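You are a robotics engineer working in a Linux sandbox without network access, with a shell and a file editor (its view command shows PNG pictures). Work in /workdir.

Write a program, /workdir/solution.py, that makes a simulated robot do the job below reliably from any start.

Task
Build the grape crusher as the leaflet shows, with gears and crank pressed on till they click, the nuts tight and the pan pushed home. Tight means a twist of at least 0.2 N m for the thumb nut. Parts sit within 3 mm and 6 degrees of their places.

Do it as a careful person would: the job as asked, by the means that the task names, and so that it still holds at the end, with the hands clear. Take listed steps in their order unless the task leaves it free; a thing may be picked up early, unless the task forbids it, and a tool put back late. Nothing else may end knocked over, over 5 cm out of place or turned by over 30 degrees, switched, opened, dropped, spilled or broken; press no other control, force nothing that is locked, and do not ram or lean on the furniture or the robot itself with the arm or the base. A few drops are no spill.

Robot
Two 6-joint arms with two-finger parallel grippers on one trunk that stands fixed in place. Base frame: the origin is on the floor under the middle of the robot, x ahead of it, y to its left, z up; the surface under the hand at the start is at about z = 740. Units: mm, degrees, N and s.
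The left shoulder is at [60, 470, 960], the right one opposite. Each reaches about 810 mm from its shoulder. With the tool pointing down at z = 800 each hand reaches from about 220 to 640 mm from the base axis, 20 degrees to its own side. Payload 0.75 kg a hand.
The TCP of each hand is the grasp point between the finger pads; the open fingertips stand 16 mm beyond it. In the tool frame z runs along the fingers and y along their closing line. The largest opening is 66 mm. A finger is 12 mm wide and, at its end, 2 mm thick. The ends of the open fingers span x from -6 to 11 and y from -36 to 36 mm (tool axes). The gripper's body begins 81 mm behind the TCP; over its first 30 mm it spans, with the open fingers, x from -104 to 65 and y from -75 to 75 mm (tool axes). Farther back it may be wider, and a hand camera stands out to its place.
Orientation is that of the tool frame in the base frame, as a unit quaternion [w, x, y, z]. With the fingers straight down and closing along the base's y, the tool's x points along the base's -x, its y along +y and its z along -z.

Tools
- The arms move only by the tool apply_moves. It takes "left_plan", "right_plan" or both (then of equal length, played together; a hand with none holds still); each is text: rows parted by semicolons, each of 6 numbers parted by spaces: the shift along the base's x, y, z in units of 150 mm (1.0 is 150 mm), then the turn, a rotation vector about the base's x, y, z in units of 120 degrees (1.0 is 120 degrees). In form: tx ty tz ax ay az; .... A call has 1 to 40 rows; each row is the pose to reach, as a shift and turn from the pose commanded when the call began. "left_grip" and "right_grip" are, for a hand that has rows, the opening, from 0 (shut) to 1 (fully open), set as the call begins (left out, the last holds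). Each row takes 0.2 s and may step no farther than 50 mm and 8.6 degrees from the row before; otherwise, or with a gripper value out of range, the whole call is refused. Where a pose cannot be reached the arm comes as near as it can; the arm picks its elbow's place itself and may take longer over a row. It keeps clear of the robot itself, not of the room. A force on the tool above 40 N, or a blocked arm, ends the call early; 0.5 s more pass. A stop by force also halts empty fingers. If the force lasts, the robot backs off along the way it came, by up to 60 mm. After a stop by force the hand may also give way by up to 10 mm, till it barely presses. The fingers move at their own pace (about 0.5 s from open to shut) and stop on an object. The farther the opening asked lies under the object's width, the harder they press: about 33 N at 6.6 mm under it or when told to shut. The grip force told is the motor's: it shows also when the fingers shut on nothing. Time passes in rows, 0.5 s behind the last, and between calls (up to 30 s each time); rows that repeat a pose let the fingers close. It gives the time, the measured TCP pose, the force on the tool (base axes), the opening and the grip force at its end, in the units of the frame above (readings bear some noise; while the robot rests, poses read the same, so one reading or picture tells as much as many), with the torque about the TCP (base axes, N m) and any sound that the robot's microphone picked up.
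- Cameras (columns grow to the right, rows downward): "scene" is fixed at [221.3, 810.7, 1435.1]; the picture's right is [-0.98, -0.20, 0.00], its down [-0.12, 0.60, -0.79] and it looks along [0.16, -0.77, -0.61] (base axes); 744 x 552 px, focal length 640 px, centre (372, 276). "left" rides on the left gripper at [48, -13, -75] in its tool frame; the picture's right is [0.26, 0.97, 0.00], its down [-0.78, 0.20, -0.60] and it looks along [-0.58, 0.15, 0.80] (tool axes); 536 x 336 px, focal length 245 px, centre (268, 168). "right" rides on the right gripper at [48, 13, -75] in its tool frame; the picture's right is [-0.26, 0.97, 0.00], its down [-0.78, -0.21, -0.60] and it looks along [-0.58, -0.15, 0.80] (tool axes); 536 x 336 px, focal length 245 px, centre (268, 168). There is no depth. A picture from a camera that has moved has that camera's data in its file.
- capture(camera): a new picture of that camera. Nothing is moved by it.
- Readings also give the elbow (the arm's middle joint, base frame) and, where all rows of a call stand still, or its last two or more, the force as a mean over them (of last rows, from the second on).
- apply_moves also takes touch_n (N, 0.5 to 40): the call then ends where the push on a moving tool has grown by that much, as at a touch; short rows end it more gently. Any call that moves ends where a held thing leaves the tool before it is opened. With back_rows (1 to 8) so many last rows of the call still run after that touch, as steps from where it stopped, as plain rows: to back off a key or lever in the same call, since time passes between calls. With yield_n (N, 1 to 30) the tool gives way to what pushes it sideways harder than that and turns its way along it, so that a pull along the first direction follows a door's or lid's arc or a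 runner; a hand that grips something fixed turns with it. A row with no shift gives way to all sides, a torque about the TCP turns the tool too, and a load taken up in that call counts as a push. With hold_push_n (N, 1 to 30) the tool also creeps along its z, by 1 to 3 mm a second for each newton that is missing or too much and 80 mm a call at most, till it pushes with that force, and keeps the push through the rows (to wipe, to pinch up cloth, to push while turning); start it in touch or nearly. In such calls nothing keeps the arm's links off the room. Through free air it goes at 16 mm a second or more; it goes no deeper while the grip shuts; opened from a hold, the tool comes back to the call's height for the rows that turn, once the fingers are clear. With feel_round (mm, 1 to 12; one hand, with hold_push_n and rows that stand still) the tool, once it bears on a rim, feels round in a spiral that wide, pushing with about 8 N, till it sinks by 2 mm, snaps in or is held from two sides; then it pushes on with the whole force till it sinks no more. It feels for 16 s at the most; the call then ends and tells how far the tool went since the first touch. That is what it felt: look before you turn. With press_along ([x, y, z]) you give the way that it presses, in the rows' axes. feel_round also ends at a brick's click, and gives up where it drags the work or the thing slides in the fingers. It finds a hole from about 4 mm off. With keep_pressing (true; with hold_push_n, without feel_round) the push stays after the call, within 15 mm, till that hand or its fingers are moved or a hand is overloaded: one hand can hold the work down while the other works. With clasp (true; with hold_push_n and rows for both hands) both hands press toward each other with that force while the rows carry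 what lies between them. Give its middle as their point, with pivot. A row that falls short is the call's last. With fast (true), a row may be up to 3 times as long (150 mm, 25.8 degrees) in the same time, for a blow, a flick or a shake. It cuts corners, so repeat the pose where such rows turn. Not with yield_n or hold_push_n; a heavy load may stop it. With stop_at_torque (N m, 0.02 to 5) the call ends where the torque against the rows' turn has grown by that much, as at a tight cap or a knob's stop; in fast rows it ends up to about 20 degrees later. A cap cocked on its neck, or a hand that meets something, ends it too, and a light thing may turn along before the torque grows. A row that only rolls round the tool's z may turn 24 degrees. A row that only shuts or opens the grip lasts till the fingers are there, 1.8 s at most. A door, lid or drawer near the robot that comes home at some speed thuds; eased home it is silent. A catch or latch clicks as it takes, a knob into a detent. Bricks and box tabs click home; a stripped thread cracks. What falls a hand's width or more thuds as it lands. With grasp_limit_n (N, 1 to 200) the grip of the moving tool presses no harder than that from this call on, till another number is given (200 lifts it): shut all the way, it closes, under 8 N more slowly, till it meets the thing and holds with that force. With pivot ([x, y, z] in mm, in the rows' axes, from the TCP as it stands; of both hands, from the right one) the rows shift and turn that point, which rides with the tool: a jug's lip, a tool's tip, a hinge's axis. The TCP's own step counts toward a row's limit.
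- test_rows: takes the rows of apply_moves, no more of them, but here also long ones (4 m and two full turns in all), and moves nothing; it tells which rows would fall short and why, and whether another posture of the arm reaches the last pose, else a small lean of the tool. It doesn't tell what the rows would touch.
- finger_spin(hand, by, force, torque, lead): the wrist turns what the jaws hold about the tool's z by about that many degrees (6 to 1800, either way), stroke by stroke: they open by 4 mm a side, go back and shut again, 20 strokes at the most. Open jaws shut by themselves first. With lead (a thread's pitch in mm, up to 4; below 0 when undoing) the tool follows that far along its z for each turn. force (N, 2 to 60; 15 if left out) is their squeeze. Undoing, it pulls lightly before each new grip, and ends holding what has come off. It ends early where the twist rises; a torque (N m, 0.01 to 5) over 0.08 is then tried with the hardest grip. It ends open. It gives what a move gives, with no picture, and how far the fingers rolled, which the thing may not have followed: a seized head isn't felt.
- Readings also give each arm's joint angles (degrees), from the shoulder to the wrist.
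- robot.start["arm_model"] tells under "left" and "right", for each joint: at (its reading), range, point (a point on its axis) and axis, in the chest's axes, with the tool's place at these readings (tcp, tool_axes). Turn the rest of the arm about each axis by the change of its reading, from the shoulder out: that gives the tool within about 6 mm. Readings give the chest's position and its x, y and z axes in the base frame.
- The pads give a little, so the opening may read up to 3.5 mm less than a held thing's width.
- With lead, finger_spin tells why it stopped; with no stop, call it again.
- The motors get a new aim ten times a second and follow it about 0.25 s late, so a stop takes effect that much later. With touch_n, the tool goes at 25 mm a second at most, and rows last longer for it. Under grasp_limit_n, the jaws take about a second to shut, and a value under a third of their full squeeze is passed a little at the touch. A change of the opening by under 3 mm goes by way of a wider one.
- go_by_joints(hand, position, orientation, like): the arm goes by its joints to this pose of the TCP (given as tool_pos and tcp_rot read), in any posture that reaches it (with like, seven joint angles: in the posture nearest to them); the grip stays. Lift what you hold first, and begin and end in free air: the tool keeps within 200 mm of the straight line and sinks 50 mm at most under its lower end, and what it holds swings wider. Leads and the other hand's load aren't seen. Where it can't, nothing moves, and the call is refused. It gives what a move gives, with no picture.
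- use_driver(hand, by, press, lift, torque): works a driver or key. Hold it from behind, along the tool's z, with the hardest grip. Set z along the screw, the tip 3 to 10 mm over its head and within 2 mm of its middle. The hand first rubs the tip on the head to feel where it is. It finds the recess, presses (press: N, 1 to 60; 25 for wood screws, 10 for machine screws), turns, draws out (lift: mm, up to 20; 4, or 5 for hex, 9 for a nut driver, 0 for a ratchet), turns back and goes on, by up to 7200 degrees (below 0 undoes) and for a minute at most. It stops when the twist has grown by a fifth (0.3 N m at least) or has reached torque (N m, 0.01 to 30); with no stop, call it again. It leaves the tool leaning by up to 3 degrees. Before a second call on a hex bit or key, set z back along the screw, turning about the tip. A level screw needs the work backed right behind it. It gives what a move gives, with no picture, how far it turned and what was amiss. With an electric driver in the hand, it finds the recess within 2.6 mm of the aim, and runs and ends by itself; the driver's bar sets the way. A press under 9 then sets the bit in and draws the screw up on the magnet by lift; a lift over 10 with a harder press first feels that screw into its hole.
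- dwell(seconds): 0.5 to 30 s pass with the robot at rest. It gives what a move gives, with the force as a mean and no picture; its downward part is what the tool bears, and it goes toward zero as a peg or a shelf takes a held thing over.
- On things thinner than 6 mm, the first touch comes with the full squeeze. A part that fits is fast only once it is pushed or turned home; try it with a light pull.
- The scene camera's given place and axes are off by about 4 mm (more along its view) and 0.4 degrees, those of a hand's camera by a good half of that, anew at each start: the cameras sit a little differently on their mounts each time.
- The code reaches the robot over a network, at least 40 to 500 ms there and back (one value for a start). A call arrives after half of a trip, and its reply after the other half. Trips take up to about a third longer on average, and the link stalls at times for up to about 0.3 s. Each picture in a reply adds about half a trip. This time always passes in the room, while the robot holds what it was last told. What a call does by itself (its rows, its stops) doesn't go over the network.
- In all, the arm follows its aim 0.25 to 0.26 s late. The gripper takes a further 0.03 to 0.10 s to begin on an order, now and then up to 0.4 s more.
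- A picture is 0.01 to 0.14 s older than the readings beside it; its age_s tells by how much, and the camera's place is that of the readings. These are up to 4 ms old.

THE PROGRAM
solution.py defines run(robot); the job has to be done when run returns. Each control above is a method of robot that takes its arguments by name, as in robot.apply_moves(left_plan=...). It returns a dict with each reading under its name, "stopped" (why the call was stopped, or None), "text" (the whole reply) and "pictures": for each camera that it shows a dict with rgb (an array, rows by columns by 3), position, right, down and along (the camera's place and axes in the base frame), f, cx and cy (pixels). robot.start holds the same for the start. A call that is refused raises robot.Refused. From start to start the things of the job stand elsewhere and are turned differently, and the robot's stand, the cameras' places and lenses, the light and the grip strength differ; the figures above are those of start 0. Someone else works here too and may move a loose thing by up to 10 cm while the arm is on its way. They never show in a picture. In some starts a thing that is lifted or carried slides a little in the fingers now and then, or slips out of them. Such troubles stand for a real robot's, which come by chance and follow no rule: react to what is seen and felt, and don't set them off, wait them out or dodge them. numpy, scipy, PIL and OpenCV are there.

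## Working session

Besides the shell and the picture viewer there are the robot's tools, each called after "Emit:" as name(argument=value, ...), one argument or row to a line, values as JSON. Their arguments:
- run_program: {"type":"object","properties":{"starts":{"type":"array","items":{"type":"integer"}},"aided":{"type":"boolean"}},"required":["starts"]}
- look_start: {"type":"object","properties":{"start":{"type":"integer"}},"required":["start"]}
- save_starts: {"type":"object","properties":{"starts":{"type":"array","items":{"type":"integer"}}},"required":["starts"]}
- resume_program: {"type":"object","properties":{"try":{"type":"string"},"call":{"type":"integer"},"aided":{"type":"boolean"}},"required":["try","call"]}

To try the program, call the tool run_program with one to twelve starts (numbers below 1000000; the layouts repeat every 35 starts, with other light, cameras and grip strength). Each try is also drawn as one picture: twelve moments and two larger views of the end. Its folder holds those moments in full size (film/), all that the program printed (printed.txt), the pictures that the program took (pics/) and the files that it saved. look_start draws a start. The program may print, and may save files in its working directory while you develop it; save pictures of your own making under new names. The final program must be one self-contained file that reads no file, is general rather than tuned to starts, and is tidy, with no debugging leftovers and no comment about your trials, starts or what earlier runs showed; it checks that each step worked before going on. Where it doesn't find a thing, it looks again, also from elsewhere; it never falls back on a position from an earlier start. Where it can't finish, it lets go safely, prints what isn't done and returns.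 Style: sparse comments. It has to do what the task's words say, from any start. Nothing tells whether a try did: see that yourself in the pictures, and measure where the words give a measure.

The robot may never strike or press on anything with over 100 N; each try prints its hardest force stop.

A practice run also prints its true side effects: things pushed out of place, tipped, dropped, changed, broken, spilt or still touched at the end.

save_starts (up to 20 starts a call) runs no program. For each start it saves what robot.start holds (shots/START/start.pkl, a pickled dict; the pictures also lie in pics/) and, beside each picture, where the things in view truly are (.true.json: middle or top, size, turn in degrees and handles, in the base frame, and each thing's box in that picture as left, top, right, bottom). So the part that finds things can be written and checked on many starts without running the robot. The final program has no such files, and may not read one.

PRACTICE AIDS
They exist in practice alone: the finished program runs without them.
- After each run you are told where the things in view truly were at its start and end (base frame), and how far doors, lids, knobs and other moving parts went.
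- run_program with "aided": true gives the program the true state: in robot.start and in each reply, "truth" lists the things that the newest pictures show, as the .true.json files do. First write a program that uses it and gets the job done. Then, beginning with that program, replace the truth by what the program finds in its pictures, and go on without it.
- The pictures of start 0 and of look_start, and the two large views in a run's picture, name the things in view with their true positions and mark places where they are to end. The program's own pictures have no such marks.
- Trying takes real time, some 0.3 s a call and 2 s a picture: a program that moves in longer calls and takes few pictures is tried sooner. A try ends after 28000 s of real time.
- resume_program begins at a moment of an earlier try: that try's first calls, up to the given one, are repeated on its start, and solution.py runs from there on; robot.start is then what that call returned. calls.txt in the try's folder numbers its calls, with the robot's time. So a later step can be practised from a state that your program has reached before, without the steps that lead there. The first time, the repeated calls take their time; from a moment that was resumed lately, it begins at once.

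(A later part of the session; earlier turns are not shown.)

Emit:
run_program(
  starts=[119,122,114,105,106,107,109,110,112,116,133,137],
  aided=true,
)

```text
start 119: the program ran to its end; ended at 1085 s after 614 calls; force stops 0; side effects: none; picture: runs/045_start119/film.png
truly, at the start (base frame, mm): mash pan middle [410.0, 359.0, 773.0], turned -89.0 degrees; bearing block middle [444.0, 443.0, 748.0], turned -16.0 degrees; bearing block middle [348.0, 112.0, 748.0], turned -169.0 degrees; bearing block middle [596.0, 209.0, 759.0], turned -98.0 degrees; bearing block middle [406.0, 111.0, 748.0], turned -1.0 degrees; short shaft roller middle [467.0, -220.0, 776.0], turned -91.0 degrees; long shaft roller middle [456.0, -289.0, 776.0], turned -91.0 degrees; clamp bar middle [589.0, -320.0, 760.0], turned -91.0 degrees; clamp bar middle [693.0, -300.0, 750.0], turned 155.0 degrees; hopper middle [653.0, 336.0, 774.0], turned 148.0 degrees; gear middle [513.0, -356.0, 795.0], turned -91.0 degrees; gear middle [512.0, -420.0, 795.0], turned -91.0 degrees; crank middle [410.0, 192.0, 798.0], turned -89.0 degrees; thumb nut middle [321.0, -257.0, 748.0], turned 90.0 degrees; thumb nut middle [304.0, -316.0, 748.0], turned 81.0 degrees; thumb nut middle [336.0, -465.0, 748.0], turned 31.0 degrees
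truly, at the end (base frame, mm): mash pan middle [512.0, 1.0, 772.0], turned -90.0 degrees; bearing block middle [480.0, -20.0, 836.0], turned 90.0 degrees; bearing block middle [580.0, -21.0, 836.0], turned 90.0 degrees; bearing block middle [480.0, 21.0, 836.0], turned -90.0 degrees; bearing block middle [580.0, 21.0, 836.0], turned -90.0 degrees; short shaft roller middle [525.0, 21.0, 841.0], turned -90.0 degrees; long shaft roller middle [514.0, -20.0, 841.0], turned -90.0 degrees; clamp bar middle [580.0, -1.0, 856.0], turned -90.0 degrees; clamp bar middle [481.0, 0.0, 856.0], turned -90.0 degrees; hopper middle [653.0, 336.0, 774.0], turned 148.0 degrees; gear middle [362.0, -139.0, 746.0], turned -156.0 degrees; gear middle [508.0, -420.0, 795.0], turned -91.0 degrees; crank middle [410.0, 192.0, 798.0], turned -89.0 degrees; thumb nut middle [321.0, -257.0, 748.0], turned 90.0 degrees; thumb nut middle [304.0, -316.0, 748.0], turned 81.0 degrees; thumb nut middle [336.0, -465.0, 748.0], turned 31.0 degrees
Trouble: a block was not where it had been seen.
Trouble: the right arm was stopped on its way: stopped in row 11 (right hand): the held thing left the tool; the commanded pose is now the measured one.
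Trouble: the yellow gear does not click.
Trouble: the yellow gear does not click.
Trouble: the yellow gear does not click.
Trouble: the yellow gear does not click.
Trouble: the yellow gear does not click.
Trouble: the yellow gear does not click.
Trouble: the yellow gear does not click.
Trouble: the yellow gear does not click.
Trouble: a yellow gear was not where it had been seen.

start 122: the program ran to its end; ended at 2496 s after 1335 calls; force stops 0; side effects: none; picture: runs/045_start122/film.png
truly, at the start (base frame, mm): mash pan middle [436.0, 328.0, 773.0], turned 125.0 degrees; bearing block middle [360.0, 23.0, 748.0], turned 170.0 degrees; bearing block middle [516.0, 148.0, 748.0], turned 0.0 degrees; bearing block middle [343.0, 174.0, 759.0], turned 57.0 degrees; bearing block middle [430.0, 468.0, 748.0], turned 42.0 degrees; short shaft roller middle [454.0, -194.0, 776.0], turned -90.0 degrees; long shaft roller middle [444.0, -264.0, 776.0], turned -90.0 degrees; clamp bar middle [578.0, -292.0, 760.0], turned -90.0 degrees; clamp bar middle [620.0, -292.0, 760.0], turned -90.0 degrees; hopper middle [619.0, 295.0, 776.0], turned 179.0 degrees; gear middle [503.0, -330.0, 795.0], turned -90.0 degrees; gear middle [503.0, -394.0, 795.0], turned -90.0 degrees; crank middle [416.0, 203.0, 798.0], turned -90.0 degrees; thumb nut middle [310.0, -170.0, 748.0], turned -15.0 degrees; thumb nut middle [690.0, -319.0, 748.0], turned 53.0 degrees; thumb nut middle [299.0, -228.0, 748.0], turned 47.0 degrees
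truly, at the end (base frame, mm): mash pan middle [510.0, -1.0, 772.0], turned -90.0 degrees; short shaft roller middle [524.0, 20.0, 841.0], turned -91.0 degrees; long shaft roller middle [514.0, -23.0, 841.0], turned -90.0 degrees; clamp bar middle [478.0, -1.0, 856.0], turned -90.0 degrees; hopper middle [529.0, -2.0, 890.0], turned 90.0 degrees; gear middle [464.0, 21.0, 841.0], turned -91.0 degrees; gear middle [464.0, -22.0, 841.0], turned -90.0 degrees; crank middle [435.0, -21.0, 819.0], turned -90.0 degrees; thumb nut middle [578.0, 79.0, 876.0], turned 22.0 degrees; thumb nut middle [478.0, 79.0, 876.0], turned 63.0 degrees; thumb nut middle [578.0, -81.0, 876.0], turned 146.0 degrees; thumb nut middle [478.0, -81.0, 876.0], turned 47.0 degrees; cocktail napkin middle [455.0, 648.0, 755.0], its own corners [[432.0, 670.0, 744.0], [421.0, 770.0, 741.0], [444.0, 586.0, 773.0], [537.0, 602.0, 740.0]], 32% lying open; hopper board middle [490.0, 292.0, 787.0], turned -90.0 degrees; roller board middle [490.0, -293.0, 775.0], turned -90.0 degrees

start 114: the program ran to its end; ended at 2394 s after 1234 calls; force stops 1, the hardest at 40 N; side effects: none; picture: runs/045_start114/film.png
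truly, at the start (base frame, mm): mash pan middle [363.0, 454.0, 773.0], turned -3.0 degrees; bearing block middle [291.0, 40.0, 748.0], turned -92.0 degrees; bearing block middle [398.0, -54.0, 748.0], turned -119.0 degrees; bearing block middle [373.0, 136.0, 748.0], turned 26.0 degrees; bearing block middle [533.0, 130.0, 748.0], turned -22.0 degrees; short shaft roller middle [454.0, -194.0, 776.0], turned -90.0 degrees; long shaft roller middle [444.0, -264.0, 776.0], turned -90.0 degrees; clamp bar middle [649.0, -172.0, 749.0], turned -90.0 degrees; clamp bar middle [559.0, -468.0, 749.0], turned -20.0 degrees; hopper middle [587.0, 362.0, 776.0], turned -103.0 degrees; gear middle [502.0, -330.0, 795.0], turned -90.0 degrees; gear middle [502.0, -394.0, 795.0], turned -90.0 degrees; crank middle [413.0, 254.0, 798.0], turned -97.0 degrees; thumb nut middle [697.0, -256.0, 748.0], turned 110.0 degrees; thumb nut middle [316.0, -375.0, 748.0], turned 0.0 degrees; thumb nut middle [301.0, -188.0, 748.0], turned -58.0 degrees
truly, at the end (base frame, mm): mash pan middle [500.0, 15.0, 772.0], turned -93.0 degrees; short shaft roller middle [515.0, 36.0, 841.0], turned -93.0 degrees; long shaft roller middle [503.0, -5.0, 841.0], turned -93.0 degrees; clamp bar middle [469.0, 18.0, 856.0], turned 87.0 degrees; hopper middle [519.0, 15.0, 890.0], turned -93.0 degrees; gear middle [455.0, 39.0, 841.0], turned -93.0 degrees; gear middle [453.0, -2.0, 841.0], turned -93.0 degrees; crank middle [413.0, 254.0, 798.0], turned -97.0 degrees; thumb nut middle [697.0, -256.0, 748.0], turned 110.0 degrees; thumb nut middle [500.0, 81.0, 876.0], turned -64.0 degrees; thumb nut middle [572.0, 92.0, 876.0], turned -74.0 degrees; thumb nut middle [564.0, -67.0, 876.0], turned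 8.0 degrees; cocktail napkin middle [455.0, 648.0, 755.0], its own corners [[432.0, 670.0, 744.0], [421.0, 770.0, 741.0], [444.0, 586.0, 773.0], [537.0, 602.0, 740.0]], 32% lying open; roller board middle [488.0, -292.0, 775.0], turned -90.0 degrees; hopper board middle [497.0, 333.0, 787.0], turned -97.0 degrees
Trouble: a pan does not go in.
Trouble: the right arm was stopped on its way: stopped in row 16 (right hand): the held thing left the tool; the commanded pose is now the measured one.
Trouble: the fingers did not close on a bar as they should.
Trouble: a nut does not go in.
Trouble: the fingers did not close on a nut as they should.
Trouble: the fingers did not close on a nut as they should.
Trouble: the fingers did not close on a nut as they should.
Trouble: the fingers did not close on a nut as they should.
Trouble: the fingers did not close on a nut as they should.
Trouble: the fingers did not close on a nut as they should.
Trouble: the fingers did not close on a nut as they should.
Trouble: the left arm was stopped on its way: stopped in row 4 (left hand): the force on the tool passed its limit at 40 N (the readings are from after the stop); the commanded pose is now the measured one.

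start 105: the program ran to its end; ended at 1964 s after 982 calls; force stops 0; side effects: none; picture: runs/045_start105/film.png
truly, at the start (base frame, mm): mash pan middle [348.0, 315.0, 773.0], turned 81.0 degrees; bearing block middle [623.0, 59.0, 748.0], turned 89.0 degrees; bearing block middle [349.0, -38.0, 748.0], turned 29.0 degrees; bearing block middle [442.0, 83.0, 748.0], turned -59.0 degrees; short shaft roller middle [434.0, -255.0, 776.0], turned -86.0 degrees; long shaft roller middle [428.0, -326.0, 776.0], turned -86.0 degrees; clamp bar middle [443.0, -521.0, 749.0], turned 176.0 degrees; clamp bar middle [664.0, -437.0, 747.0], turned -94.0 degrees; hopper middle [601.0, 258.0, 775.0], turned -15.0 degrees; gear middle [490.0, -388.0, 795.0], turned -86.0 degrees; gear middle [494.0, -452.0, 795.0], turned -86.0 degrees; crank middle [366.0, 153.0, 798.0], turned -90.0 degrees; thumb nut middle [304.0, -232.0, 748.0], turned -22.0 degrees; thumb nut middle [560.0, -285.0, 759.0], turned -61.0 degrees; thumb nut middle [315.0, -414.0, 748.0], turned 32.0 degrees; thumb nut middle [554.0, -347.0, 759.0], turned 27.0 degrees
truly, at the end (base frame, mm): mash pan middle [463.0, -41.0, 772.0], turned -90.0 degrees; short shaft roller middle [477.0, -21.0, 841.0], turned -90.0 degrees; long shaft roller middle [467.0, -61.0, 841.0], turned -90.0 degrees; clamp bar middle [432.0, -41.0, 856.0], turned 90.0 degrees; hopper middle [481.0, -42.0, 890.0], turned -90.0 degrees; gear middle [417.0, -21.0, 841.0], turned -90.0 degrees; gear middle [417.0, -62.0, 841.0], turned -90.0 degrees; crank middle [366.0, 153.0, 798.0], turned -90.0 degrees; thumb nut middle [648.0, -118.0, 752.0], turned 133.0 degrees; thumb nut middle [560.0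, -285.0, 759.0], turned -61.0 degrees; thumb nut middle [315.0, -414.0, 748.0], turned 32.0 degrees; thumb nut middle [531.0, 39.0, 876.0], turned -134.0 degrees; cocktail napkin middle [405.0, 598.0, 755.0], its own corners [[382.0, 620.0, 744.0], [371.0, 720.0, 741.0], [394.0, 536.0, 773.0], [487.0, 552.0, 740.0]], 32% lying open; roller board middle [475.0, -351.0, 775.0], turned -86.0 degrees; hopper board middle [440.0, 242.0, 787.0], turned -90.0 degrees; checked tea towel middle [567.0, 599.0, 759.0], its own corners [[654.0, 565.0, 750.0], [580.0, 641.0, 741.0], [474.0, 682.0, 741.0], [584.0, 534.0, 782.0]], 20% lying open
Trouble: a block has moved.
Trouble: a block was not where it had been seen.
Trouble: a yellow gear does not go in.
Trouble: a yellow gear does not go in.
Trouble: the fingers did not close on a nut as they should.
Trouble: the fingers did not close on a nut as they should.
Trouble: the fingers did not close on a nut as they should.
Trouble: the fingers did not close on a nut as they should.
Trouble: the fingers did not close on a nut as they should.
Trouble: the fingers did not close on a nut as they should.
Trouble: the fingers did not close on a nut as they should.
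Trouble: the fingers did not close on a nut as they should.
Trouble: the fingers did not close on a nut as they should.

start 106: the program ran to its end; ended at 2883 s after 1418 calls; force stops 0; side effects: none; picture: runs/045_start106/film.png
truly, at the start (base frame, mm): mash pan middle [360.0, 218.0, 773.0], turned 62.0 degrees; bearing block middle [385.0, -182.0, 748.0], turned -125.0 degrees; bearing block middle [485.0, -16.0, 749.0], turned -16.0 degrees; bearing block middle [370.0, -103.0, 748.0], turned -151.0 degrees; bearing block middle [512.0, 282.0, 754.0], turned 90.0 degrees; short shaft roller middle [468.0, -344.0, 776.0], turned -92.0 degrees; long shaft roller middle [456.0, -413.0, 776.0], turned -92.0 degrees; clamp bar middle [442.0, -275.0, 749.0], turned -178.0 degrees; clamp bar middle [665.0, -358.0, 749.0], turned 86.0 degrees; hopper middle [561.0, 136.0, 776.0], turned 7.0 degrees; gear middle [512.0, -481.0, 795.0], turned -92.0 degrees; gear middle [510.0, -545.0, 795.0], turned -92.0 degrees; crank middle [382.0, 52.0, 798.0], turned -90.0 degrees; thumb nut middle [306.0, -510.0, 748.0], turned -43.0 degrees; thumb nut middle [311.0, -571.0, 748.0], turned 134.0 degrees; thumb nut middle [589.0, -495.0, 759.0], turned -79.0 degrees
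truly, at the end (base frame, mm): mash pan middle [504.0, -153.0, 772.0], turned -89.0 degrees; long shaft roller middle [508.0, -173.0, 841.0], turned -90.0 degrees; clamp bar middle [572.0, -152.0, 856.0], turned -90.0 degrees; clamp bar middle [472.0, -152.0, 856.0], turned -89.0 degrees; hopper middle [523.0, -152.0, 890.0], turned 91.0 degrees; gear middle [457.0, -131.0, 841.0], turned -89.0 degrees; gear middle [458.0, -173.0, 841.0], turned 91.0 degrees; crank middle [382.0, 52.0, 798.0], turned -90.0 degrees; thumb nut middle [471.0, -73.0, 876.0], turned -135.0 degrees; thumb nut middle [571.0, -72.0, 876.0], turned 8.0 degrees; thumb nut middle [572.0, -232.0, 876.0], turned 44.0 degrees; cocktail napkin middle [455.0, 498.0, 755.0], its own corners [[432.0, 520.0, 744.0], [421.0, 620.0, 741.0], [444.0, 436.0, 773.0], [537.0, 452.0, 740.0]], 32% lying open; roller board middle [500.0, -443.0, 775.0], turned -92.0 degrees
Trouble: a short roller has gone astray.
Trouble: a nut does not go in.
Trouble: a nut does not go in.
Trouble: the right arm was stopped on its way: stopped in row 11 (right hand): the held thing left the tool; the commanded pose is now the measured one.
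Trouble: the fingers did not close on a nut as they should.
Trouble: the fingers did not close on a nut as they should.
Trouble: the fingers did not close on a nut as they should.
Trouble: the fingers did not close on a nut as they should.
Trouble: the fingers did not close on a nut as they should.
Trouble: the fingers did not close on a nut as they should.
Trouble: the fingers did not close on a nut as they should.
Trouble: the fingers did not close on a nut as they should.
Trouble: the right arm was stopped on its way: stopped in row 5 (right hand): the held thing left the tool; the commanded pose is now the measured one.

start 107: the program ran to its end; ended at 2451 s after 1624 calls; force stops 0; side effects: none; picture: runs/045_start107/film.png
truly, at the start (base frame, mm): mash pan middle [364.0, 336.0, 773.0], turned -26.0 degrees; bearing block middle [429.0, 167.0, 759.0], turned 164.0 degrees; bearing block middle [303.0, -18.0, 748.0], turned -22.0 degrees; bearing block middle [274.0, 121.0, 757.0], turned -37.0 degrees; bearing block middle [274.0, 51.0, 748.0], turned 111.0 degrees; short shaft roller middle [404.0, -244.0, 776.0], turned -90.0 degrees; long shaft roller middle [394.0, -314.0, 776.0], turned -90.0 degrees; clamp bar middle [638.0, -359.0, 750.0], turned -179.0 degrees; clamp bar middle [477.0, -497.0, 749.0], turned 173.0 degrees; hopper middle [518.0, 241.0, 776.0], turned -91.0 degrees; gear middle [452.0, -380.0, 795.0], turned -90.0 degrees; gear middle [452.0, -444.0, 795.0], turned -90.0 degrees; crank middle [357.0, 156.0, 798.0], turned -91.0 degrees; thumb nut middle [561.0, -218.0, 759.0], turned 95.0 degrees; thumb nut middle [300.0, -255.0, 759.0], turned -29.0 degrees; thumb nut middle [271.0, -162.0, 748.0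], turned 140.0 degrees
truly, at the end (base frame, mm): mash pan middle [457.0, -57.0, 772.0], turned -94.0 degrees; long shaft roller middle [464.0, -77.0, 841.0], turned -94.0 degrees; clamp bar middle [430.0, -55.0, 856.0], turned -94.0 degrees; hopper middle [479.0, -57.0, 890.0], turned -94.0 degrees; gear middle [417.0, -32.0, 841.0], turned -94.0 degrees; gear middle [414.0, -73.0, 841.0], turned -94.0 degrees; crank middle [357.0, 156.0, 798.0], turned -91.0 degrees; thumb nut middle [524.0, -141.0, 876.0], turned -14.0 degrees; thumb nut middle [301.0, 67.0, 748.0], turned -165.0 degrees; thumb nut middle [535.0, 18.0, 876.0], turned 131.0 degrees; thumb nut middle [386.0, -378.0, 759.0], turned 35.0 degrees; cocktail napkin middle [405.0, 598.0, 755.0], its own corners [[382.0, 620.0, 744.0], [371.0, 720.0, 741.0], [394.0, 536.0, 773.0], [487.0, 552.0, 740.0]], 32% lying open; roller board middle [440.0, -342.0, 775.0], turned -90.0 degrees; hopper board middle [433.0, 243.0, 787.0], turned -91.0 degrees; checked tea towel middle [567.0, 599.0, 759.0], its own corners [[654.0, 565.0, 750.0], [580.0, 641.0, 741.0], [474.0, 682.0, 741.0], [584.0, 534.0, 782.0]], 20% lying open
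Trouble: a nut does not go in.
Trouble: a nut does not go in.
Trouble: a nut does not go in.
Trouble: a nut does not go in.
Trouble: a nut does not go in.
Trouble: a nut does not go in.
Trouble: a nut does not go in.
Trouble: a nut does not go in.

start 109: the program ran to its end; ended at 2621 s after 1352 calls; force stops 3, the hardest at 40 N; side effects: none; picture: runs/045_start109/film.png
truly, at the start (base frame, mm): mash pan middle [425.0, 360.0, 773.0], turned -27.0 degrees; bearing block middle [560.0, 122.0, 749.0], turned 3.0 degrees; bearing block middle [332.0, 0.0, 748.0], turned 7.0 degrees; bearing block middle [365.0, -77.0, 748.0], turned 121.0 degrees; bearing block middle [531.0, 391.0, 759.0], turned -42.0 degrees; short shaft roller middle [451.0, -275.0, 776.0], turned -82.0 degrees; long shaft roller middle [451.0, -346.0, 776.0], turned -82.0 degrees; clamp bar middle [587.0, -355.0, 760.0], turned -82.0 degrees; clamp bar middle [649.0, -388.0, 760.0], turned 83.0 degrees; hopper middle [680.0, 311.0, 774.0], turned -168.0 degrees; gear middle [518.0, -403.0, 795.0], turned -82.0 degrees; gear middle [526.0, -467.0, 795.0], turned -82.0 degrees; crank middle [445.0, 170.0, 798.0], turned -85.0 degrees; thumb nut middle [699.0, -312.0, 748.0], turned -113.0 degrees; thumb nut middle [650.0, -249.0, 748.0], turned 156.0 degrees; thumb nut middle [355.0, -154.0, 748.0], turned 16.0 degrees
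truly, at the end (base frame, mm): mash pan middle [523.0, -12.0, 772.0], turned -100.0 degrees; bearing block middle [495.0, 15.0, 836.0], turned -100.0 degrees; bearing block middle [488.0, -27.0, 836.0], turned -100.0 degrees; short shaft roller middle [540.0, 7.0, 841.0], turned -100.0 degrees; long shaft roller middle [523.0, -33.0, 841.0], turned -100.0 degrees; clamp bar middle [492.0, -7.0, 856.0], turned 80.0 degrees; clamp bar middle [590.0, -24.0, 856.0], turned 80.0 degrees; hopper middle [542.0, -15.0, 890.0], turned 80.0 degrees; gear middle [481.0, 17.0, 841.0], turned -100.0 degrees; gear middle [474.0, -24.0, 841.0], turned -100.0 degrees; crank middle [445.0, 170.0, 798.0], turned -85.0 degrees; thumb nut middle [505.0, 73.0, 876.0], turned -129.0 degrees; thumb nut middle [478.0, -128.0, 748.0], turned -135.0 degrees; thumb nut middle [604.0, 55.0, 876.0], turned -32.0 degrees; thumb nut middle [576.0, -102.0, 876.0], turned 148.0 degrees; cocktail napkin middle [455.0, 598.0, 755.0], its own corners [[432.0, 620.0, 744.0], [421.0, 720.0, 741.0], [444.0, 536.0, 773.0], [537.0, 552.0, 740.0]], 32% lying open
Trouble: a pan has moved.
Trouble: a pan was not where it had been seen.
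Trouble: the fingers did not close on a nut as they should.
Trouble: the fingers did not close on a nut as they should.
Trouble: the fingers met something beside a nut.
Trouble: the fingers did not close on a nut as they should.
Trouble: the fingers did not close on a nut as they should.
Trouble: the fingers did not close on a nut as they should.
Trouble: the fingers did not close on a nut as they should.
Trouble: the fingers did not close on a nut as they should.
Trouble: the fingers did not close on a nut as they should.
Trouble: the fingers did not close on a nut as they should.
Trouble: the fingers did not close on a nut as they should.
Trouble: the fingers did not close on a nut as they should.
Trouble: the fingers did not close on a nut as they should.

start 110: the program ran to its end; ended at 2883 s after 1504 calls; force stops 0; side effects: none; picture: runs/045_start110/film.png
truly, at the start (base frame, mm): mash pan middle [390.0, 346.0, 773.0], turned 101.0 degrees; bearing block middle [541.0, 32.0, 748.0], turned -150.0 degrees; bearing block middle [298.0, 164.0, 748.0], turned 94.0 degrees; bearing block middle [480.0, 96.0, 759.0], turned 144.0 degrees; bearing block middle [362.0, 158.0, 759.0], turned 88.0 degrees; short shaft roller middle [455.0, -294.0, 776.0], turned -90.0 degrees; long shaft roller middle [445.0, -364.0, 776.0], turned -90.0 degrees; clamp bar middle [536.0, -541.0, 747.0], turned -177.0 degrees; clamp bar middle [622.0, -465.0, 760.0], turned 8.0 degrees; hopper middle [600.0, 237.0, 776.0], turned 21.0 degrees; gear middle [503.0, -430.0, 795.0], turned -90.0 degrees; gear middle [503.0, -494.0, 795.0], turned -90.0 degrees; crank middle [407.0, 135.0, 798.0], turned -94.0 degrees; thumb nut middle [667.0, -371.0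, 748.0], turned -169.0 degrees; thumb nut middle [572.0, -399.0, 759.0], turned -128.0 degrees; thumb nut middle [558.0, -344.0, 759.0], turned 156.0 degrees
truly, at the end (base frame, mm): mash pan middle [509.0, -99.0, 772.0], turned -90.0 degrees; short shaft roller middle [523.0, -78.0, 841.0], turned -90.0 degrees; long shaft roller middle [513.0, -121.0, 841.0], turned -89.0 degrees; clamp bar middle [478.0, -100.0, 856.0], turned 90.0 degrees; clamp bar middle [577.0, -100.0, 856.0], turned 90.0 degrees; hopper middle [527.0, -99.0, 890.0], turned -90.0 degrees; gear middle [463.0, -78.0, 841.0], turned -90.0 degrees; gear middle [463.0, -122.0, 841.0], turned 91.0 degrees; crank middle [434.0, -131.0, 821.0], turned -89.0 degrees; thumb nut middle [477.0, -20.0, 876.0], turned 124.0 degrees; thumb nut middle [578.0, -179.0, 876.0], turned 92.0 degrees; thumb nut middle [577.0, -19.0, 876.0], turned 158.0 degrees; thumb nut middle [478.0, -180.0, 876.0], turned -157.0 degrees; cocktail napkin middle [455.0, 548.0, 755.0], its own corners [[432.0, 570.0, 744.0], [421.0, 670.0, 741.0], [444.0, 486.0, 773.0], [537.0, 502.0, 740.0]], 32% lying open; roller board middle [490.0, -392.0, 775.0], turned -90.0 degrees
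Trouble: a yellow gear does not go in.
Trouble: a yellow gear does not go in.
Trouble: a nut does not go in.

start 112: the program ran to its end; ended at 2593 s after 1304 calls; force stops 0; side effects: none; picture: runs/045_start112/film.png
truly, at the start (base frame, mm): mash pan middle [385.0, 368.0, 770.0], turned -47.0 degrees; bearing block middle [464.0, 69.0, 752.0], turned 50.0 degrees; bearing block middle [352.0, -88.0, 748.0], turned -138.0 degrees; bearing block middle [524.0, 43.0, 748.0], turned 139.0 degrees; bearing block middle [306.0, -110.0, 748.0], turned -24.0 degrees; short shaft roller middle [454.0, -294.0, 776.0], turned -90.0 degrees; long shaft roller middle [444.0, -364.0, 776.0], turned -90.0 degrees; clamp bar middle [495.0, -226.0, 749.0], turned -179.0 degrees; clamp bar middle [675.0, -432.0, 749.0], turned 95.0 degrees; hopper middle [618.0, 263.0, 776.0], turned -67.0 degrees; gear middle [503.0, -494.0, 795.0], turned -90.0 degrees; crank middle [459.0, 125.0, 798.0], turned -84.0 degrees; thumb nut middle [488.0, -532.0, 751.0], turned 179.0 degrees; thumb nut middle [367.0, -237.0, 748.0], turned -127.0 degrees; thumb nut middle [480.0, -572.0, 748.0], turned 163.0 degrees; crusher frame middle [515.0, -100.0, 811.0], turned -90.0 degrees
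truly, at the end (base frame, mm): mash pan middle [514.0, -106.0, 772.0], turned -90.0 degrees; long shaft roller middle [515.0, -127.0, 841.0], turned -90.0 degrees; clamp bar middle [582.0, -106.0, 856.0], turned -90.0 degrees; clamp bar middle [483.0, -106.0, 856.0], turned -90.0 degrees; hopper middle [533.0, -107.0, 890.0], turned -90.0 degrees; gear middle [467.0, -84.0, 841.0], turned -90.0 degrees; gear middle [465.0, -126.0, 841.0], turned 90.0 degrees; crank middle [436.0, -127.0, 819.0], turned -91.0 degrees; thumb nut middle [582.0, -26.0, 876.0], turned 113.0 degrees; thumb nut middle [581.0, -186.0, 876.0], turned 2.0 degrees; thumb nut middle [481.0, -186.0, 876.0], turned -113.0 degrees; thumb nut middle [482.0, -26.0, 876.0], turned 4.0 degrees; cocktail napkin middle [455.0, 548.0, 755.0], its own corners [[432.0, 570.0, 744.0], [421.0, 670.0, 741.0], [444.0, 486.0, 773.0], [537.0, 502.0, 740.0]], 32% lying open; roller board middle [490.0, -392.0, 775.0], turned -90.0 degrees
Trouble: the yellow gear does not click.
Trouble: the yellow gear does not click.
Trouble: the yellow gear does not click.
Trouble: a nut does not go in.
Trouble: the fingers did not close on a nut as they should.

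start 116: the program ran to its end; ended at 3437 s after 1860 calls; force stops 0; side effects: none; picture: runs/045_start116/film.png
truly, at the start (base frame, mm): mash pan middle [520.0, 324.0, 773.0], turned -85.0 degrees; bearing block middle [434.0, -53.0, 748.0], turned -75.0 degrees; bearing block middle [418.0, 110.0, 748.0], turned 33.0 degrees; bearing block middle [473.0, 82.0, 748.0], turned -173.0 degrees; bearing block middle [364.0, 326.0, 748.0], turned 75.0 degrees; short shaft roller middle [505.0, -244.0, 776.0], turned -90.0 degrees; long shaft roller middle [495.0, -314.0, 776.0], turned -90.0 degrees; clamp bar middle [721.0, -392.0, 749.0], turned -85.0 degrees; clamp bar middle [493.0, -502.0, 755.0], turned 92.0 degrees; hopper middle [696.0, 334.0, 776.0], turned 133.0 degrees; gear middle [553.0, -380.0, 795.0], turned -90.0 degrees; gear middle [553.0, -444.0, 795.0], turned -90.0 degrees; crank middle [508.0, 159.0, 798.0], turned -85.0 degrees; thumb nut middle [391.0, -244.0, 759.0], turned 7.0 degrees; thumb nut middle [379.0, -287.0, 751.0], turned -21.0 degrees; thumb nut middle [406.0, -184.0, 748.0], turned -148.0 degrees
truly, at the end (base frame, mm): mash pan middle [555.0, -50.0, 772.0], turned -90.0 degrees; short shaft roller middle [568.0, -29.0, 841.0], turned -90.0 degrees; long shaft roller middle [558.0, -71.0, 841.0], turned -90.0 degrees; clamp bar middle [523.0, -51.0, 856.0], turned -90.0 degrees; hopper middle [573.0, -51.0, 890.0], turned 90.0 degrees; gear middle [508.0, -29.0, 841.0], turned -90.0 degrees; gear middle [508.0, -70.0, 841.0], turned -90.0 degrees; crank middle [508.0, 159.0, 798.0], turned -85.0 degrees; thumb nut middle [622.0, -131.0, 876.0], turned -72.0 degrees; thumb nut middle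 [523.0, 30.0, 876.0], turned 157.0 degrees; thumb nut middle [623.0, 29.0, 876.0], turned -166.0 degrees; thumb nut middle [546.0, -102.0, 880.0], turned 75.0 degrees; cocktail napkin middle [505.0, 598.0, 755.0], its own corners [[482.0, 620.0, 744.0], [471.0, 720.0, 741.0], [494.0, 536.0, 773.0], [587.0, 552.0, 740.0]], 32% lying open
Trouble: a pose is out of reach.
Trouble: a nut does not go in.
Trouble: a nut does not get tight.
Trouble: the fingers did not close on a nut as they should.
Trouble: the fingers did not close on a nut as they should.
Trouble: the fingers did not close on a nut as they should.
Trouble: the fingers did not close on a nut as they should.
Trouble: the fingers did not close on a nut as they should.
Trouble: the fingers did not close on a nut as they should.
Trouble: the fingers did not close on a nut as they should.
Trouble: the fingers did not close on a nut as they should.
Trouble: the right arm was stopped on its way: stopped in row 5 (right hand): the held thing left the tool; the commanded pose is now the measured one.

start 133: the program ran to its end; ended at 2374 s after 1194 calls; force stops 1, the hardest at 40 N; side effects: none; picture: runs/045_start133/film.png
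truly, at the start (base frame, mm): mash pan middle [317.0, 462.0, 773.0], turned -165.0 degrees; bearing block middle [623.0, 239.0, 748.0], turned 165.0 degrees; bearing block middle [277.0, 254.0, 759.0], turned 51.0 degrees; bearing block middle [615.0, 385.0, 748.0], turned 35.0 degrees; bearing block middle [346.0, 152.0, 748.0], turned -43.0 degrees; short shaft roller middle [405.0, -144.0, 776.0], turned -90.0 degrees; long shaft roller middle [395.0, -214.0, 776.0], turned -90.0 degrees; clamp bar middle [473.0, -382.0, 750.0], turned -180.0 degrees; clamp bar middle [657.0, -258.0, 749.0], turned -125.0 degrees; hopper middle [483.0, 327.0, 776.0], turned -97.0 degrees; gear middle [453.0, -280.0, 795.0], turned -90.0 degrees; gear middle [453.0, -344.0, 795.0], turned -90.0 degrees; crank middle [335.0, 268.0, 798.0], turned -98.0 degrees; thumb nut middle [548.0, -200.0, 759.0], turned -178.0 degrees; thumb nut middle [323.0, -408.0, 748.0], turned 31.0 degrees; thumb nut middle [383.0, -443.0, 748.0], turned -172.0 degrees
truly, at the end (base frame, mm): mash pan middle [460.0, 48.0, 772.0], turned -90.0 degrees; short shaft roller middle [473.0, 70.0, 841.0], turned -91.0 degrees; long shaft roller middle [464.0, 27.0, 841.0], turned -90.0 degrees; clamp bar middle [429.0, 49.0, 856.0], turned 90.0 degrees; hopper middle [479.0, 48.0, 890.0], turned 90.0 degrees; gear middle [413.0, 70.0, 841.0], turned -91.0 degrees; gear middle [414.0, 27.0, 841.0], turned -90.0 degrees; crank middle [384.0, 27.0, 819.0], turned -90.0 degrees; thumb nut middle [528.0, 129.0, 876.0], turned 55.0 degrees; thumb nut middle [528.0, -31.0, 876.0], turned -175.0 degrees; thumb nut middle [428.0, -31.0, 876.0], turned -136.0 degrees; thumb nut middle [428.0, 129.0, 876.0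], turned -140.0 degrees; hopper board middle [420.0, 346.0, 787.0], turned -98.0 degrees; cocktail napkin middle [405.0, 698.0, 755.0], its own corners [[382.0, 720.0, 744.0], [371.0, 820.0, 741.0], [394.0, 636.0, 773.0], [487.0, 652.0, 740.0]], 32% lying open; roller board middle [440.0, -241.0, 775.0], turned -90.0 degrees
Trouble: a red gear does not go in.
Trouble: the right arm was stopped on its way: stopped in row 14 (right hand): the held thing left the tool; the commanded pose is now the measured one.
Trouble: the fingers did not close on a nut as they should.
Trouble: the left arm was stopped on its way: out of reach.

start 137: the program ran to its end; ended at 2616 s after 1242 calls; force stops 0; side effects: none; picture: runs/045_start137/film.png
truly, at the start (base frame, mm): mash pan middle [385.0, 410.0, 773.0], turned 91.0 degrees; bearing block middle [665.0, 239.0, 748.0], turned -15.0 degrees; bearing block middle [300.0, 141.0, 748.0], turned -23.0 degrees; bearing block middle [384.0, 45.0, 748.0], turned 77.0 degrees; bearing block middle [373.0, 136.0, 748.0], turned 150.0 degrees; short shaft roller middle [464.0, -193.0, 776.0], turned -85.0 degrees; long shaft roller middle [460.0, -264.0, 776.0], turned -85.0 degrees; clamp bar middle [530.0, -461.0, 749.0], turned -178.0 degrees; clamp bar middle [686.0, -320.0, 747.0], turned -84.0 degrees; hopper middle [572.0, 248.0, 776.0], turned 94.0 degrees; gear middle [524.0, -324.0, 795.0], turned -85.0 degrees; gear middle [530.0, -388.0, 795.0], turned -85.0 degrees; crank middle [416.0, 204.0, 798.0], turned -90.0 degrees; thumb nut middle [378.0, -331.0, 759.0], turned -57.0 degrees; thumb nut middle [531.0, -356.0, 759.0], turned -26.0 degrees; thumb nut middle [587.0, -379.0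, 759.0], turned -112.0 degrees
truly, at the end (base frame, mm): mash pan middle [511.0, -1.0, 772.0], turned -90.0 degrees; short shaft roller middle [524.0, 21.0, 841.0], turned -90.0 degrees; long shaft roller middle [515.0, -22.0, 841.0], turned -90.0 degrees; clamp bar middle [480.0, 0.0, 856.0], turned 90.0 degrees; hopper middle [530.0, -1.0, 890.0], turned 90.0 degrees; gear middle [464.0, 20.0, 841.0], turned -90.0 degrees; gear middle [465.0, -23.0, 841.0], turned -90.0 degrees; crank middle [435.0, -25.0, 819.0], turned -90.0 degrees; thumb nut middle [478.0, 79.0, 876.0], turned -176.0 degrees; thumb nut middle [479.0, -81.0, 876.0], turned 124.0 degrees; thumb nut middle [579.0, -80.0, 876.0], turned 113.0 degrees; thumb nut middle [578.0, 80.0, 876.0], turned 80.0 degrees; cocktail napkin middle [455.0, 647.0, 755.0], its own corners [[432.0, 670.0, 744.0], [420.0, 770.0, 741.0], [448.0, 579.0, 772.0], [537.0, 602.0, 740.0]], 32% lying open; hopper board middle [490.0, 292.0, 787.0], turned -90.0 degrees
Trouble: the fingers met something beside a block.
```

```bash
cd /workdir && cat tools/lg.sh tools/sm.sh; W=170 tools/lg.sh 045_start114 hopper | cut -c1-170 | awk 'NR>0' | grep -v "^    turn" | head -90
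```

```text
#!/bin/bash
# lg.sh dir [from-checkpoint]
sed -n "/== checkpoint ${2:-stock}/,\$p" /workdir/runs/$1/log.txt | grep -v "^  view\|    cal " | cut -c1-${W:-230}
#!/bin/bash
# sm.sh NNN : one line of steps per start, then its troubles
for d in /workdir/runs/$1_start*; do echo -n "${d##*_}: "; grep -h "== checkpoint" $d/log.txt | awk '{printf "%s@%d ", $3, $7}'; echo; grep -h "TROUBLE\|GAVE\|CRASH\|TIME UP" $d/log.txt | cut -c1-${W:-110} | uniq -c | sed 's/^ */    /'; done
== checkpoint hopper call 595 t 1114.10
  inspect ('nut',) [ 307.55 -191.3   751.4 ] -> nut [ 305.08 -188.25  746.74] [ 0.02 -0.01  1.  ] 0.69 0.83 clue 1.00 
  best_plan nut loose [ 305.08 -188.25  746.74] 1.77 [('start:l/w25/l36', 'goal:l/w25/l36')] 
  close_on nut width 23.60 of 25.80 miss [-0.81 -0.58  0.18] 
    hold nut sup 0.79 size 187 change [-0.69  3.73 -0.11  0.93  0.03  1.77] width 23.60
  best_plan nut held [ 304.46 -187.54  746.31] 0.13 [('start:l/w25/l32', 'goal:l/w25/l33')] 
    peck from [ 0.24  0.95 -0.18  0.54  0.12 10.76] aside [-0.  0. -0.]
    peck to [-0.01 -0.18 -1.93] left -1.93 seen [-0.08 -0.29  0.1  -0.35 -0.08  0.14] [10.4 -5.4  0.3] T[50, 80, 145] y-47 t5
    stroke left 330.00 292.50 28 0
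    found nut 0.85 285 [ 0.58 -0.93 -0.53  0.02  0.2   7.9 ]
    found nut 0.87 283 [ 0.32 -0.74 -0.69  0.27  0.09  6.68]
    found nut 0.86 285 [ 0.32 -0.35  0.07 -0.26  0.21  6.19]
    found nut 0.85 280 [ 0.21 -0.45  0.22  0.22  0.11  4.94]
    found nut 0.86 283 [ 0.39 -0.55  0.43 -0.04  0.16  4.3 ]
    found nut 0.87 280 [ 0.2  -0.81 -0.11  0.46  0.    2.73]
    found nut 0.87 283 [ 0.26 -0.71  0.23  0.38  0.02  2.01]
    found nut 0.86 284 [ 0.17 -0.84  0.31  0.34  0.07  1.29]
    found nut 0.87 284 [ 0.59 -0.89  0.16  0.14  0.11  1.3 ]
    screwed
== checkpoint nut1 call 801 t 1563.10
  inspect ('nut',) [ 487.04 -333.16  759.17] -> nut [ 482.51 -331.86  758.3 ] [0.03 0.01 1.  ] 0.71 0.88 clue 1.00 
  best_plan nut loose [ 482.51 -331.86  758.3 ] 0.83 [('start:r/w25/l28', 'goal:r/w25/l26')] 
  close_on nut width 23.70 of 25.80 miss [ 1.11 -1.2  -0.79] 
  best_plan nut held [ 482.79 -332.16  758.77] 0.26 [('start:r/w25/l23', 'goal:r/w25/l25')] 
    peck from [-0.48  0.47 -0.04  0.31 -0.02 11.54] aside [-0.  0. -0.]
    peck to [-0.02  0.4  -1.77] left -1.77 seen [-0.17  0.    0.1   0.03  0.3  -2.39] [ 7.9  5.  -1.2] 
    stroke right 67.50 30.00 28 0
    found nut 0.88 271 [ 0.26 -1.32  0.27 -0.18 -0.78  6.73]
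    found nut 0.90 271 [ 0.61 -0.51 -0.62 -0.29 -0.66  5.43]
    found nut 0.87 265 [ 0.78 -1.08 -0.74  0.02 -0.34  3.58]
    found nut 0.88 270 [ 0.73 -0.59 -0.09 -0.14 -0.48  2.85]
    found nut 0.89 275 [ 0.44 -1.29  1.07 -0.27 -0.78  2.2 ]
    found nut 0.90 273 [ 0.57 -0.62 -0.19 -0.31 -0.69  1.41]
    found nut 0.90 268 [ 0.35 -0.58  0.3  -0.21 -0.73  0.21]
    found nut 0.90 271 [ 0.61 -0.51 -0.67 -0.31 -0.72  0.03]
    screwed
== checkpoint nut2 call 1051 t 2066.20
  inspect ('nut',) [ 322.4  -377.47  747.93] -> nut [ 321.07 -375.98  747.15] [0.02 0.   1.  ] 0.72 0.88 clue 1.00 
  best_plan nut loose [ 321.07 -375.98  747.15] 7.01 [('start:r/w25/l44', 'goal:r/w25/l45')] 
  close_on nut width 23.90 of 25.80 miss [-0.23 -0.91 -0.9 ] 
  best_plan nut held [ 320.77 -376.44  747.29] 4.76 [('start:r/w25/l44', 'goal:r/w25/l45')] 
    peck from [-0.08  0.07 -0.13 -0.04 -0.29  8.8 ] aside [-0.  0. -0.]
    peck to [-0.45  0.32  5.84] left 5.84 seen [ 0.03 -0.26  0.03 -0.99  0.18  6.46] [-3.1 -3.2  5.7] T[-49, 81, 149] y85 t1
    peck from [ 0.12  0.   -0.06  0.46 -0.19 11.18] aside [ 0.2 -0.2  0. ]
    peck to [-0.04 -0.12  7.32] left 7.32 seen [-0.27  0.1   0.02  0.29 -0.28  7.02] [-5.4 -8.3  3. ] T[-48, 81, 150] y85 t0
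    peck from [-0.57  0.12 -0.23  0.72 -0.71  7.94] aside [0.6 0.  0. ]
    peck to [2.13 2.16 7.35] left 7.35 seen [-0.14 -0.09  0.03  1.83  2.24  7.53] [1.2 2.3 3.2] T[-46, 83, 150] y85 t1
    peck from [-0.17  0.21 -0.1   0.6  -0.23 11.03] aside [0.6 0.  0. ]
    peck to [1.28 1.2  7.65] left 7.65 seen [-0.15 -0.02  0.1   1.01  1.2   7.53] [2.1 3.8 1. ] T[-47, 82, 150] y85 t1
    peck from [-0.18  0.09 -0.18  0.65  0.03  9.03] aside [ 0.6 -0.2  0. ]
    peck to [1.5 1.4 7.4] left 7.40 seen [ 0.06 -0.33  0.09  1.65  1.6   7.38] [1.6 5.7 4.3] T[-46, 83, 150] y85 t1
    peck from [-0.08  0.23 -0.39  0.74 -0.02 10.19] aside [ 0.6 -0.2  0. ]
    peck to [0.93 0.67 7.42] left 7.42 seen [-0.29 -0.01 -0.11  0.78  0.7   7.49] [2.1 3.8 1.4] T[-47, 82, 150] y85 t1
    peck from [-0.2   0.02  0.34  0.08 -0.66  8.74] aside [ 0.4 -0.6  0. ]
    peck to [1.51 0.51 7.5 ] left 7.50 seen [-0.06 -0.14  0.17  1.61  0.34  7.42] [2.1 3.6 2.3] T[-46, 81, 150] y85 t1
    peck from [-0.5   0.39 -0.44  0.35 -0.54 11.56] aside [ 0.2 -0.8  0. ]
    peck to [1.99 0.02 7.87] left 7.87 seen [ 0.23 -0.56 -0.14  2.01  0.05  8.16] [4.4 6.8 0.3] T[-46, 81, 151] y84 t2
    peck from [-0.32  0.   -0.01  0.39 -0.12 12.03] aside [ 0.2 -0.8  0. ]
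    peck to [ 0.15 -0.17  7.31] left 7.31 seen [-0.17 -0.55 -0.21 -0.51 -0.22  7.57] [-3.   1.2  6.3] T[-48, 81, 150] y84 t1
    peck from [-0.13  0.   -0.31 -0.09 -1.17 10.15] aside [-0.4 -1.  -0. ]
    peck to [0.78 0.18 7.86] left 7.86 seen [-0.   -0.4   0.34  1.15  0.23  7.43] [1.3 4.8 4.9] T[-47, 81, 150] y85 t1
TROUBLE nut3 a nut does not go in
  regain done t 2173.60 
  best_plan nut held [ 320.77 -376.44  747.29] 6.71 [('start:r/w25/l45', 'table:r/w25/l45'), ('table:l/w25/l17', 'goal:l/w25/l17')] 
  set_down done t 2187.30 
  best_plan nut loose [354.47 -59.87 747.32] 0.09 [('start:l/w25/l18', 'goal:l/w25/l17')] 
  close_on nut width 24.60 of 25.80 miss [0.53 1.02 0.41] 
    hold nut sup 0.83 size 195 change [-0.89 -3.17  0.13 -0.73  0.03 -0.57] width 24.60
  best_plan nut held [354.47 -58.96 745.23] 0.05 [('start:l/w25/l20', 'goal:l/w25/l20')] 
    peck from [ 0.42  0.55  0.06  0.08  0.2  10.45] aside [-0.  0. -0.]
    frame [0. 0. 0. 0. 0. 0.]
    peck to [ 3.02 -3.13  2.45] left 2.45 seen [-0.52 -0.56 -0.23  3.65 -2.74  3.85] [ 5.5 -4.1  6. ] T[-46, 79, 150] y-141 t9
    stroke left 330.00 247.50 12 0
    found nut 0.48 283 [ 0.88  1.22  0.01 -0.4   0.54 11.96]
TROUBLE nut3 the fingers did not close on a nut as they should
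  regain done t 2252.80 
    stroke left 360.00 232.50 32 0
    found nut 0.29 278 [ 0.53 -0.4  -0.13 -0.65  0.1   0.03]
TROUBLE nut3 the fingers did not close on a nut as they should
  regain done t 2274.50 
    stroke left 307.50 225.00 20 180
    found nut 0.33 255 [-0.29  1.63 -0.2   0.62 -0.32  0.1 ]
TROUBLE nut3 the fingers did not close on a nut as they should
  regain done t 2297.10 
    stroke left 322.50 240.00 4 0
    found nut 0.41 297 [-1.74 -2.23  0.6  -1.15 -0.06  5.38]
TROUBLE nut3 the fingers did not close on a nut as they should
  regain done t 2318.00 
    stroke left 300.00 217.50 12 180
    found nut 0.20 268 [ 0.78 -0.97 -0.24  0.29 -0.69 -0.06]
```

```bash
cd /workdir && cat src/l_fit.py
```

```text
# ---------------------------------------------------------------- putting parts in

FEEL = {'bar': (6 * Y, 2.2 * X), 'hopper': (4 * Y, 3 * X), **dict.fromkeys(('pan', 'crank', *GEARS), (3.5 * Y, 2.5 * Z))}


def untried(tried, way):
    """The likeliest place of a hole, across a way, after it was missed at some places."""
    P = lattice(*[np.arange(-3, 3.1, 0.2)] * 2, [0]) @ onto(Z, way).T
    apart = np.linalg.norm(P[:, None] - np.reshape(tried, (-1, 3)), axis=2)
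    weight = (1 + (P * P).sum(1) / 1.5) ** -2.5 * (1 - 0.8 * np.exp(-(apart / 0.8) ** 4)).prod(1)
    return P[(np.exp(-((P[:, None] - P) ** 2).sum(2) / 0.5) @ weight).argmax()]


class Fitter(Handler):
    """Lines parts up with the frame by sight and pushes them home. Places are in the frame's coordinates."""

    def frame_in(self, view, hidden=()):
        """The frame's pose as a view has it."""
        T, doubt = self.cal.expect(view, 'frame')
        doubt = doubt + pivoted(spread(0.25, 0.8), T[:3, 3] - put(T, 110 * Z))
        fit = locate(view, FRAME, T, doubt, self.around(self.frame) + list(hidden))
        return fit.T if fit.support > 0.5 else T

    def sight(self, arm):
        """Where the frame is, and how the part lies in the hand, from one picture; None if it has left the hand."""
        view = self.snap(arm)
        return self.frame_in(view, [(arm.held.shape, arm.T @ arm.hold)]) if self.see_hold(arm, view) else None

    def line_up(self, arm, goal, point, way, turn):
        """Brings the held part to a pose; one point of the tool matters most, and along a way it matters least."""
        T = goal @ inv(arm.hold)
        for n in range(4):
            if n and norm(gap(T, arm.T)[:3]) < turn:
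                break
            behind = shifted(T, -5 * way)
            if arm.follow(arm.line(behind) + arm.line(shifted(T, -0.7 * way), start=behind), 15):
                raise Trouble('a %s met something on its way' % arm.held.kind)
        arm.settle(T, point, 0.55, way, 4, 9)

    def seat(self, arm, local, lead, way, depth, short, turn=1.3):
        """Slides the held part along a way from where it could first touch, till it is at most a little short of a pose.

        Where it sticks, it is drawn back and tried beside, and every other time it feels about for the hole."""
        F, tried, first = self.sight(arm), [], arm.hold
        if F is not None:
            arm.inside = arm.T[:3, 3]
            if arm.follow(arm.line(F @ shifted(local, -way * (depth + 6)) @ inv(arm.hold))):
                raise Trouble('a %s met something on its way' % arm.held.kind)
            F = self.sight(arm)
        while F is not None and len(tried) < 10:
            aside, point, ahead = untried(tried, way), put(arm.hold, lead), F[:3, :3] @ way
            self.line_up(arm, F @ shifted(local, aside - way * (depth + 2.5)), point, ahead, turn)
            say('    peck from', gap(inv(F) @ arm.T @ arm.hold, local), 'aside', aside)
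            T, within = F @ shifted(local, aside) @ inv(arm.hold), min(0.7 * short, 1.5)
            left = arm.slide(T, point, ahead, within)
            if left > short + 0.5 and len(tried) % 2 and arm.held.kind in FEEL:
                arm.rub(shifted(T, -ahead * left), *FEEL[arm.held.kind] @ F[:3, :3].T, 3 * ahead)
                rest = put(T, point) - put(arm.T, point)
                say('    rub from', float(left), 'to', -rest, arm.force, truth(self, arm.held.kind))
                left = arm.slide(shifted(T, ahead * (rest @ ahead) - rest), point, ahead, within) if rest @ ahead < left - 1.5 else rest @ ahead
            miss = put(inv(F) @ arm.T, point) - put(local, lead)
            F = self.sight(arm)
            if F is None:
                return self.frame.T
            off = gap(inv(F) @ arm.T @ arm.hold, local)
            say('    peck to', miss, 'left', float(left), 'seen', off, arm.force, truth(self, arm.held.kind))
            if left < short + 0.5 and -off[3:] @ way < short + 1.5 and norm(off[:3]) < 8 * turn:
                return F
            tried.append(miss - way * (miss @ way))
            arm.follow(arm.line(shifted(arm.T, -ahead * (depth + 3 - left))), 15, free=False)
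            if norm(gap(arm.hold, first)[:3]) > 12 or norm(put(arm.hold, lead) - put(first, lead)) > 4 + arm.held.shape.radius / 15:
                break
        arm.worn = True
        raise Trouble('a %s does not go in' % arm.held.kind)

    def found_at(self, thing, views, home, way, span, tilts=(0,)):
        """A part's pose in the frame by some pictures, if it is near its place or up to span along the way out of it."""
        F, others = self.frame_in(views[-1], [(thing.shape, thing.T)]), self.around(thing)
        turns = [rmat(onto(Z, way) @ t) for t in lattice(tilts, tilts, [0])]
        guesses = [F @ pose(R @ home[:3, :3], home[:3, 3] + way * d) for d in np.arange(0, span + 1, 2) for R in turns]
        guesses = rank(thing.shape, views, guesses, np.zeros((1, 3)), 2, others)[:3] + [F @ home]
        fits = [Fit(thing.shape, views, T, spread(2, 1.0), others=others) for T in guesses]
        fit = max(fits, key=lambda f: f.support + 0.03 * (f is fits[-1]))
        say('    found', thing.kind, float(fit.support), int(fit.size), gap(inv(F) @ fit.T, home))
        return inv(F) @ fit.T if fit.support > 0.5 else None

    def in_place(self, thing, view, home, way, span):
        """Whether a part is seen in its place. A doubtful sight is checked from elsewhere; a part that is gone counts as lost."""
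        def near(local):
            return local is not None and norm(gap(local, home)[3:]) < 2.6 and norm(gap(local, home)[:3]) < (5 if thing.shape.radius < 40 else 3)

        home = min(home @ spins(thing.kind), key=lambda T: norm(gap(T, thing.local)[:3]))
        found, views = self.found_at(thing, [view], home, way, span) if view else None, []
        while not near(found) and len(views) < 2:
            point = put(self.frame.T @ home, thing.shape.mid) + self.frame.T[:3, :3] @ way * 8
            views.append(self.look_at(point, NEAR[thing.kind], None, views + [view] * bool(view), [thing], 50 if way[2] else 35))
            self.refresh(*views)
            found = self.found_at(thing, views, home, way, span, (0, -7, 7, -16, 16) if len(views) > 1 else (0,))
        if found is None:
            self.lose(thing, thing.T)
        thing.local, thing.state = found, 'built' if near(found) else 'loose'
        thing.way, thing.sure = self.frame.T[:3, :3] @ way * max(span + 6 - gap(found, home)[3:] @ way, 8), True
        return near(found)

    def poke(self, points, way, distance, force, thing):
        """Pushes a part along with the shut fingertips, till one of these points of it is where it belongs."""
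        F = self.frame.T
        way = F[:3, :3] @ way
        price, *push = self.fingertip(put(F, points), way, distance, thing)
        if not np.isfinite(price):
            raise Trouble('no finger can push a %s' % thing.kind)
        arm, T, tip = push
        say('    poke plan', arm.h, float(price), T[:3, 2], put(inv(F) @ T, tip))
        self.travel(arm, shifted(T, -way * (distance + 8) - T[:3, 2] * 15), 0)
        seen = self.frame_in(self.snap(arm))
        T, arm.inside = seen @ inv(F) @ T, arm.T[:3, 3]
        arm.follow(arm.line(shifted(T, -way * (distance + 6))))
        arm.settle(shifted(T, -way * (distance + 3)), tip, 0.8, way, 2)
        if distance > 30:
            arm.follow(arm.line(shifted(T, -way * 8), 5), 10, free=False)
        arm.slide(shifted(T, way * 2), tip, way)
        arm.push(force * way, tip, way)
        say('    poke', arm.h, put(inv(seen) @ arm.T, tip), arm.force, float((put(T, tip) - put(arm.T, tip)) @ way))
        self.draw_back(arm, -way * min(distance + 6, 24) - arm.T[:3, 2] * 25)
        return arm

    def goal(self, local, way, cost=0.0):
        return Station(self.frame.T @ local, self.frame.T[:3, :3] @ way, cost, 'goal')

    def offer(self, thing, goals, farther=10 * Z):
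        """Brings a part near the way in to one of its goals; returns the arm and the goal in the frame's coordinates."""
        F = self.frame.T
        leave = self.fetch(thing, goals)
        self.travel(leave.arm, shifted(leave.T, leave.station.way + farther))
        return leave.arm, inv(F) @ leave.part

    def leave_at(self, arm, local, state='loose'):
        self.let_go(arm, self.frame.T @ local, 'frame', state)
        return self.snap(arm)
```

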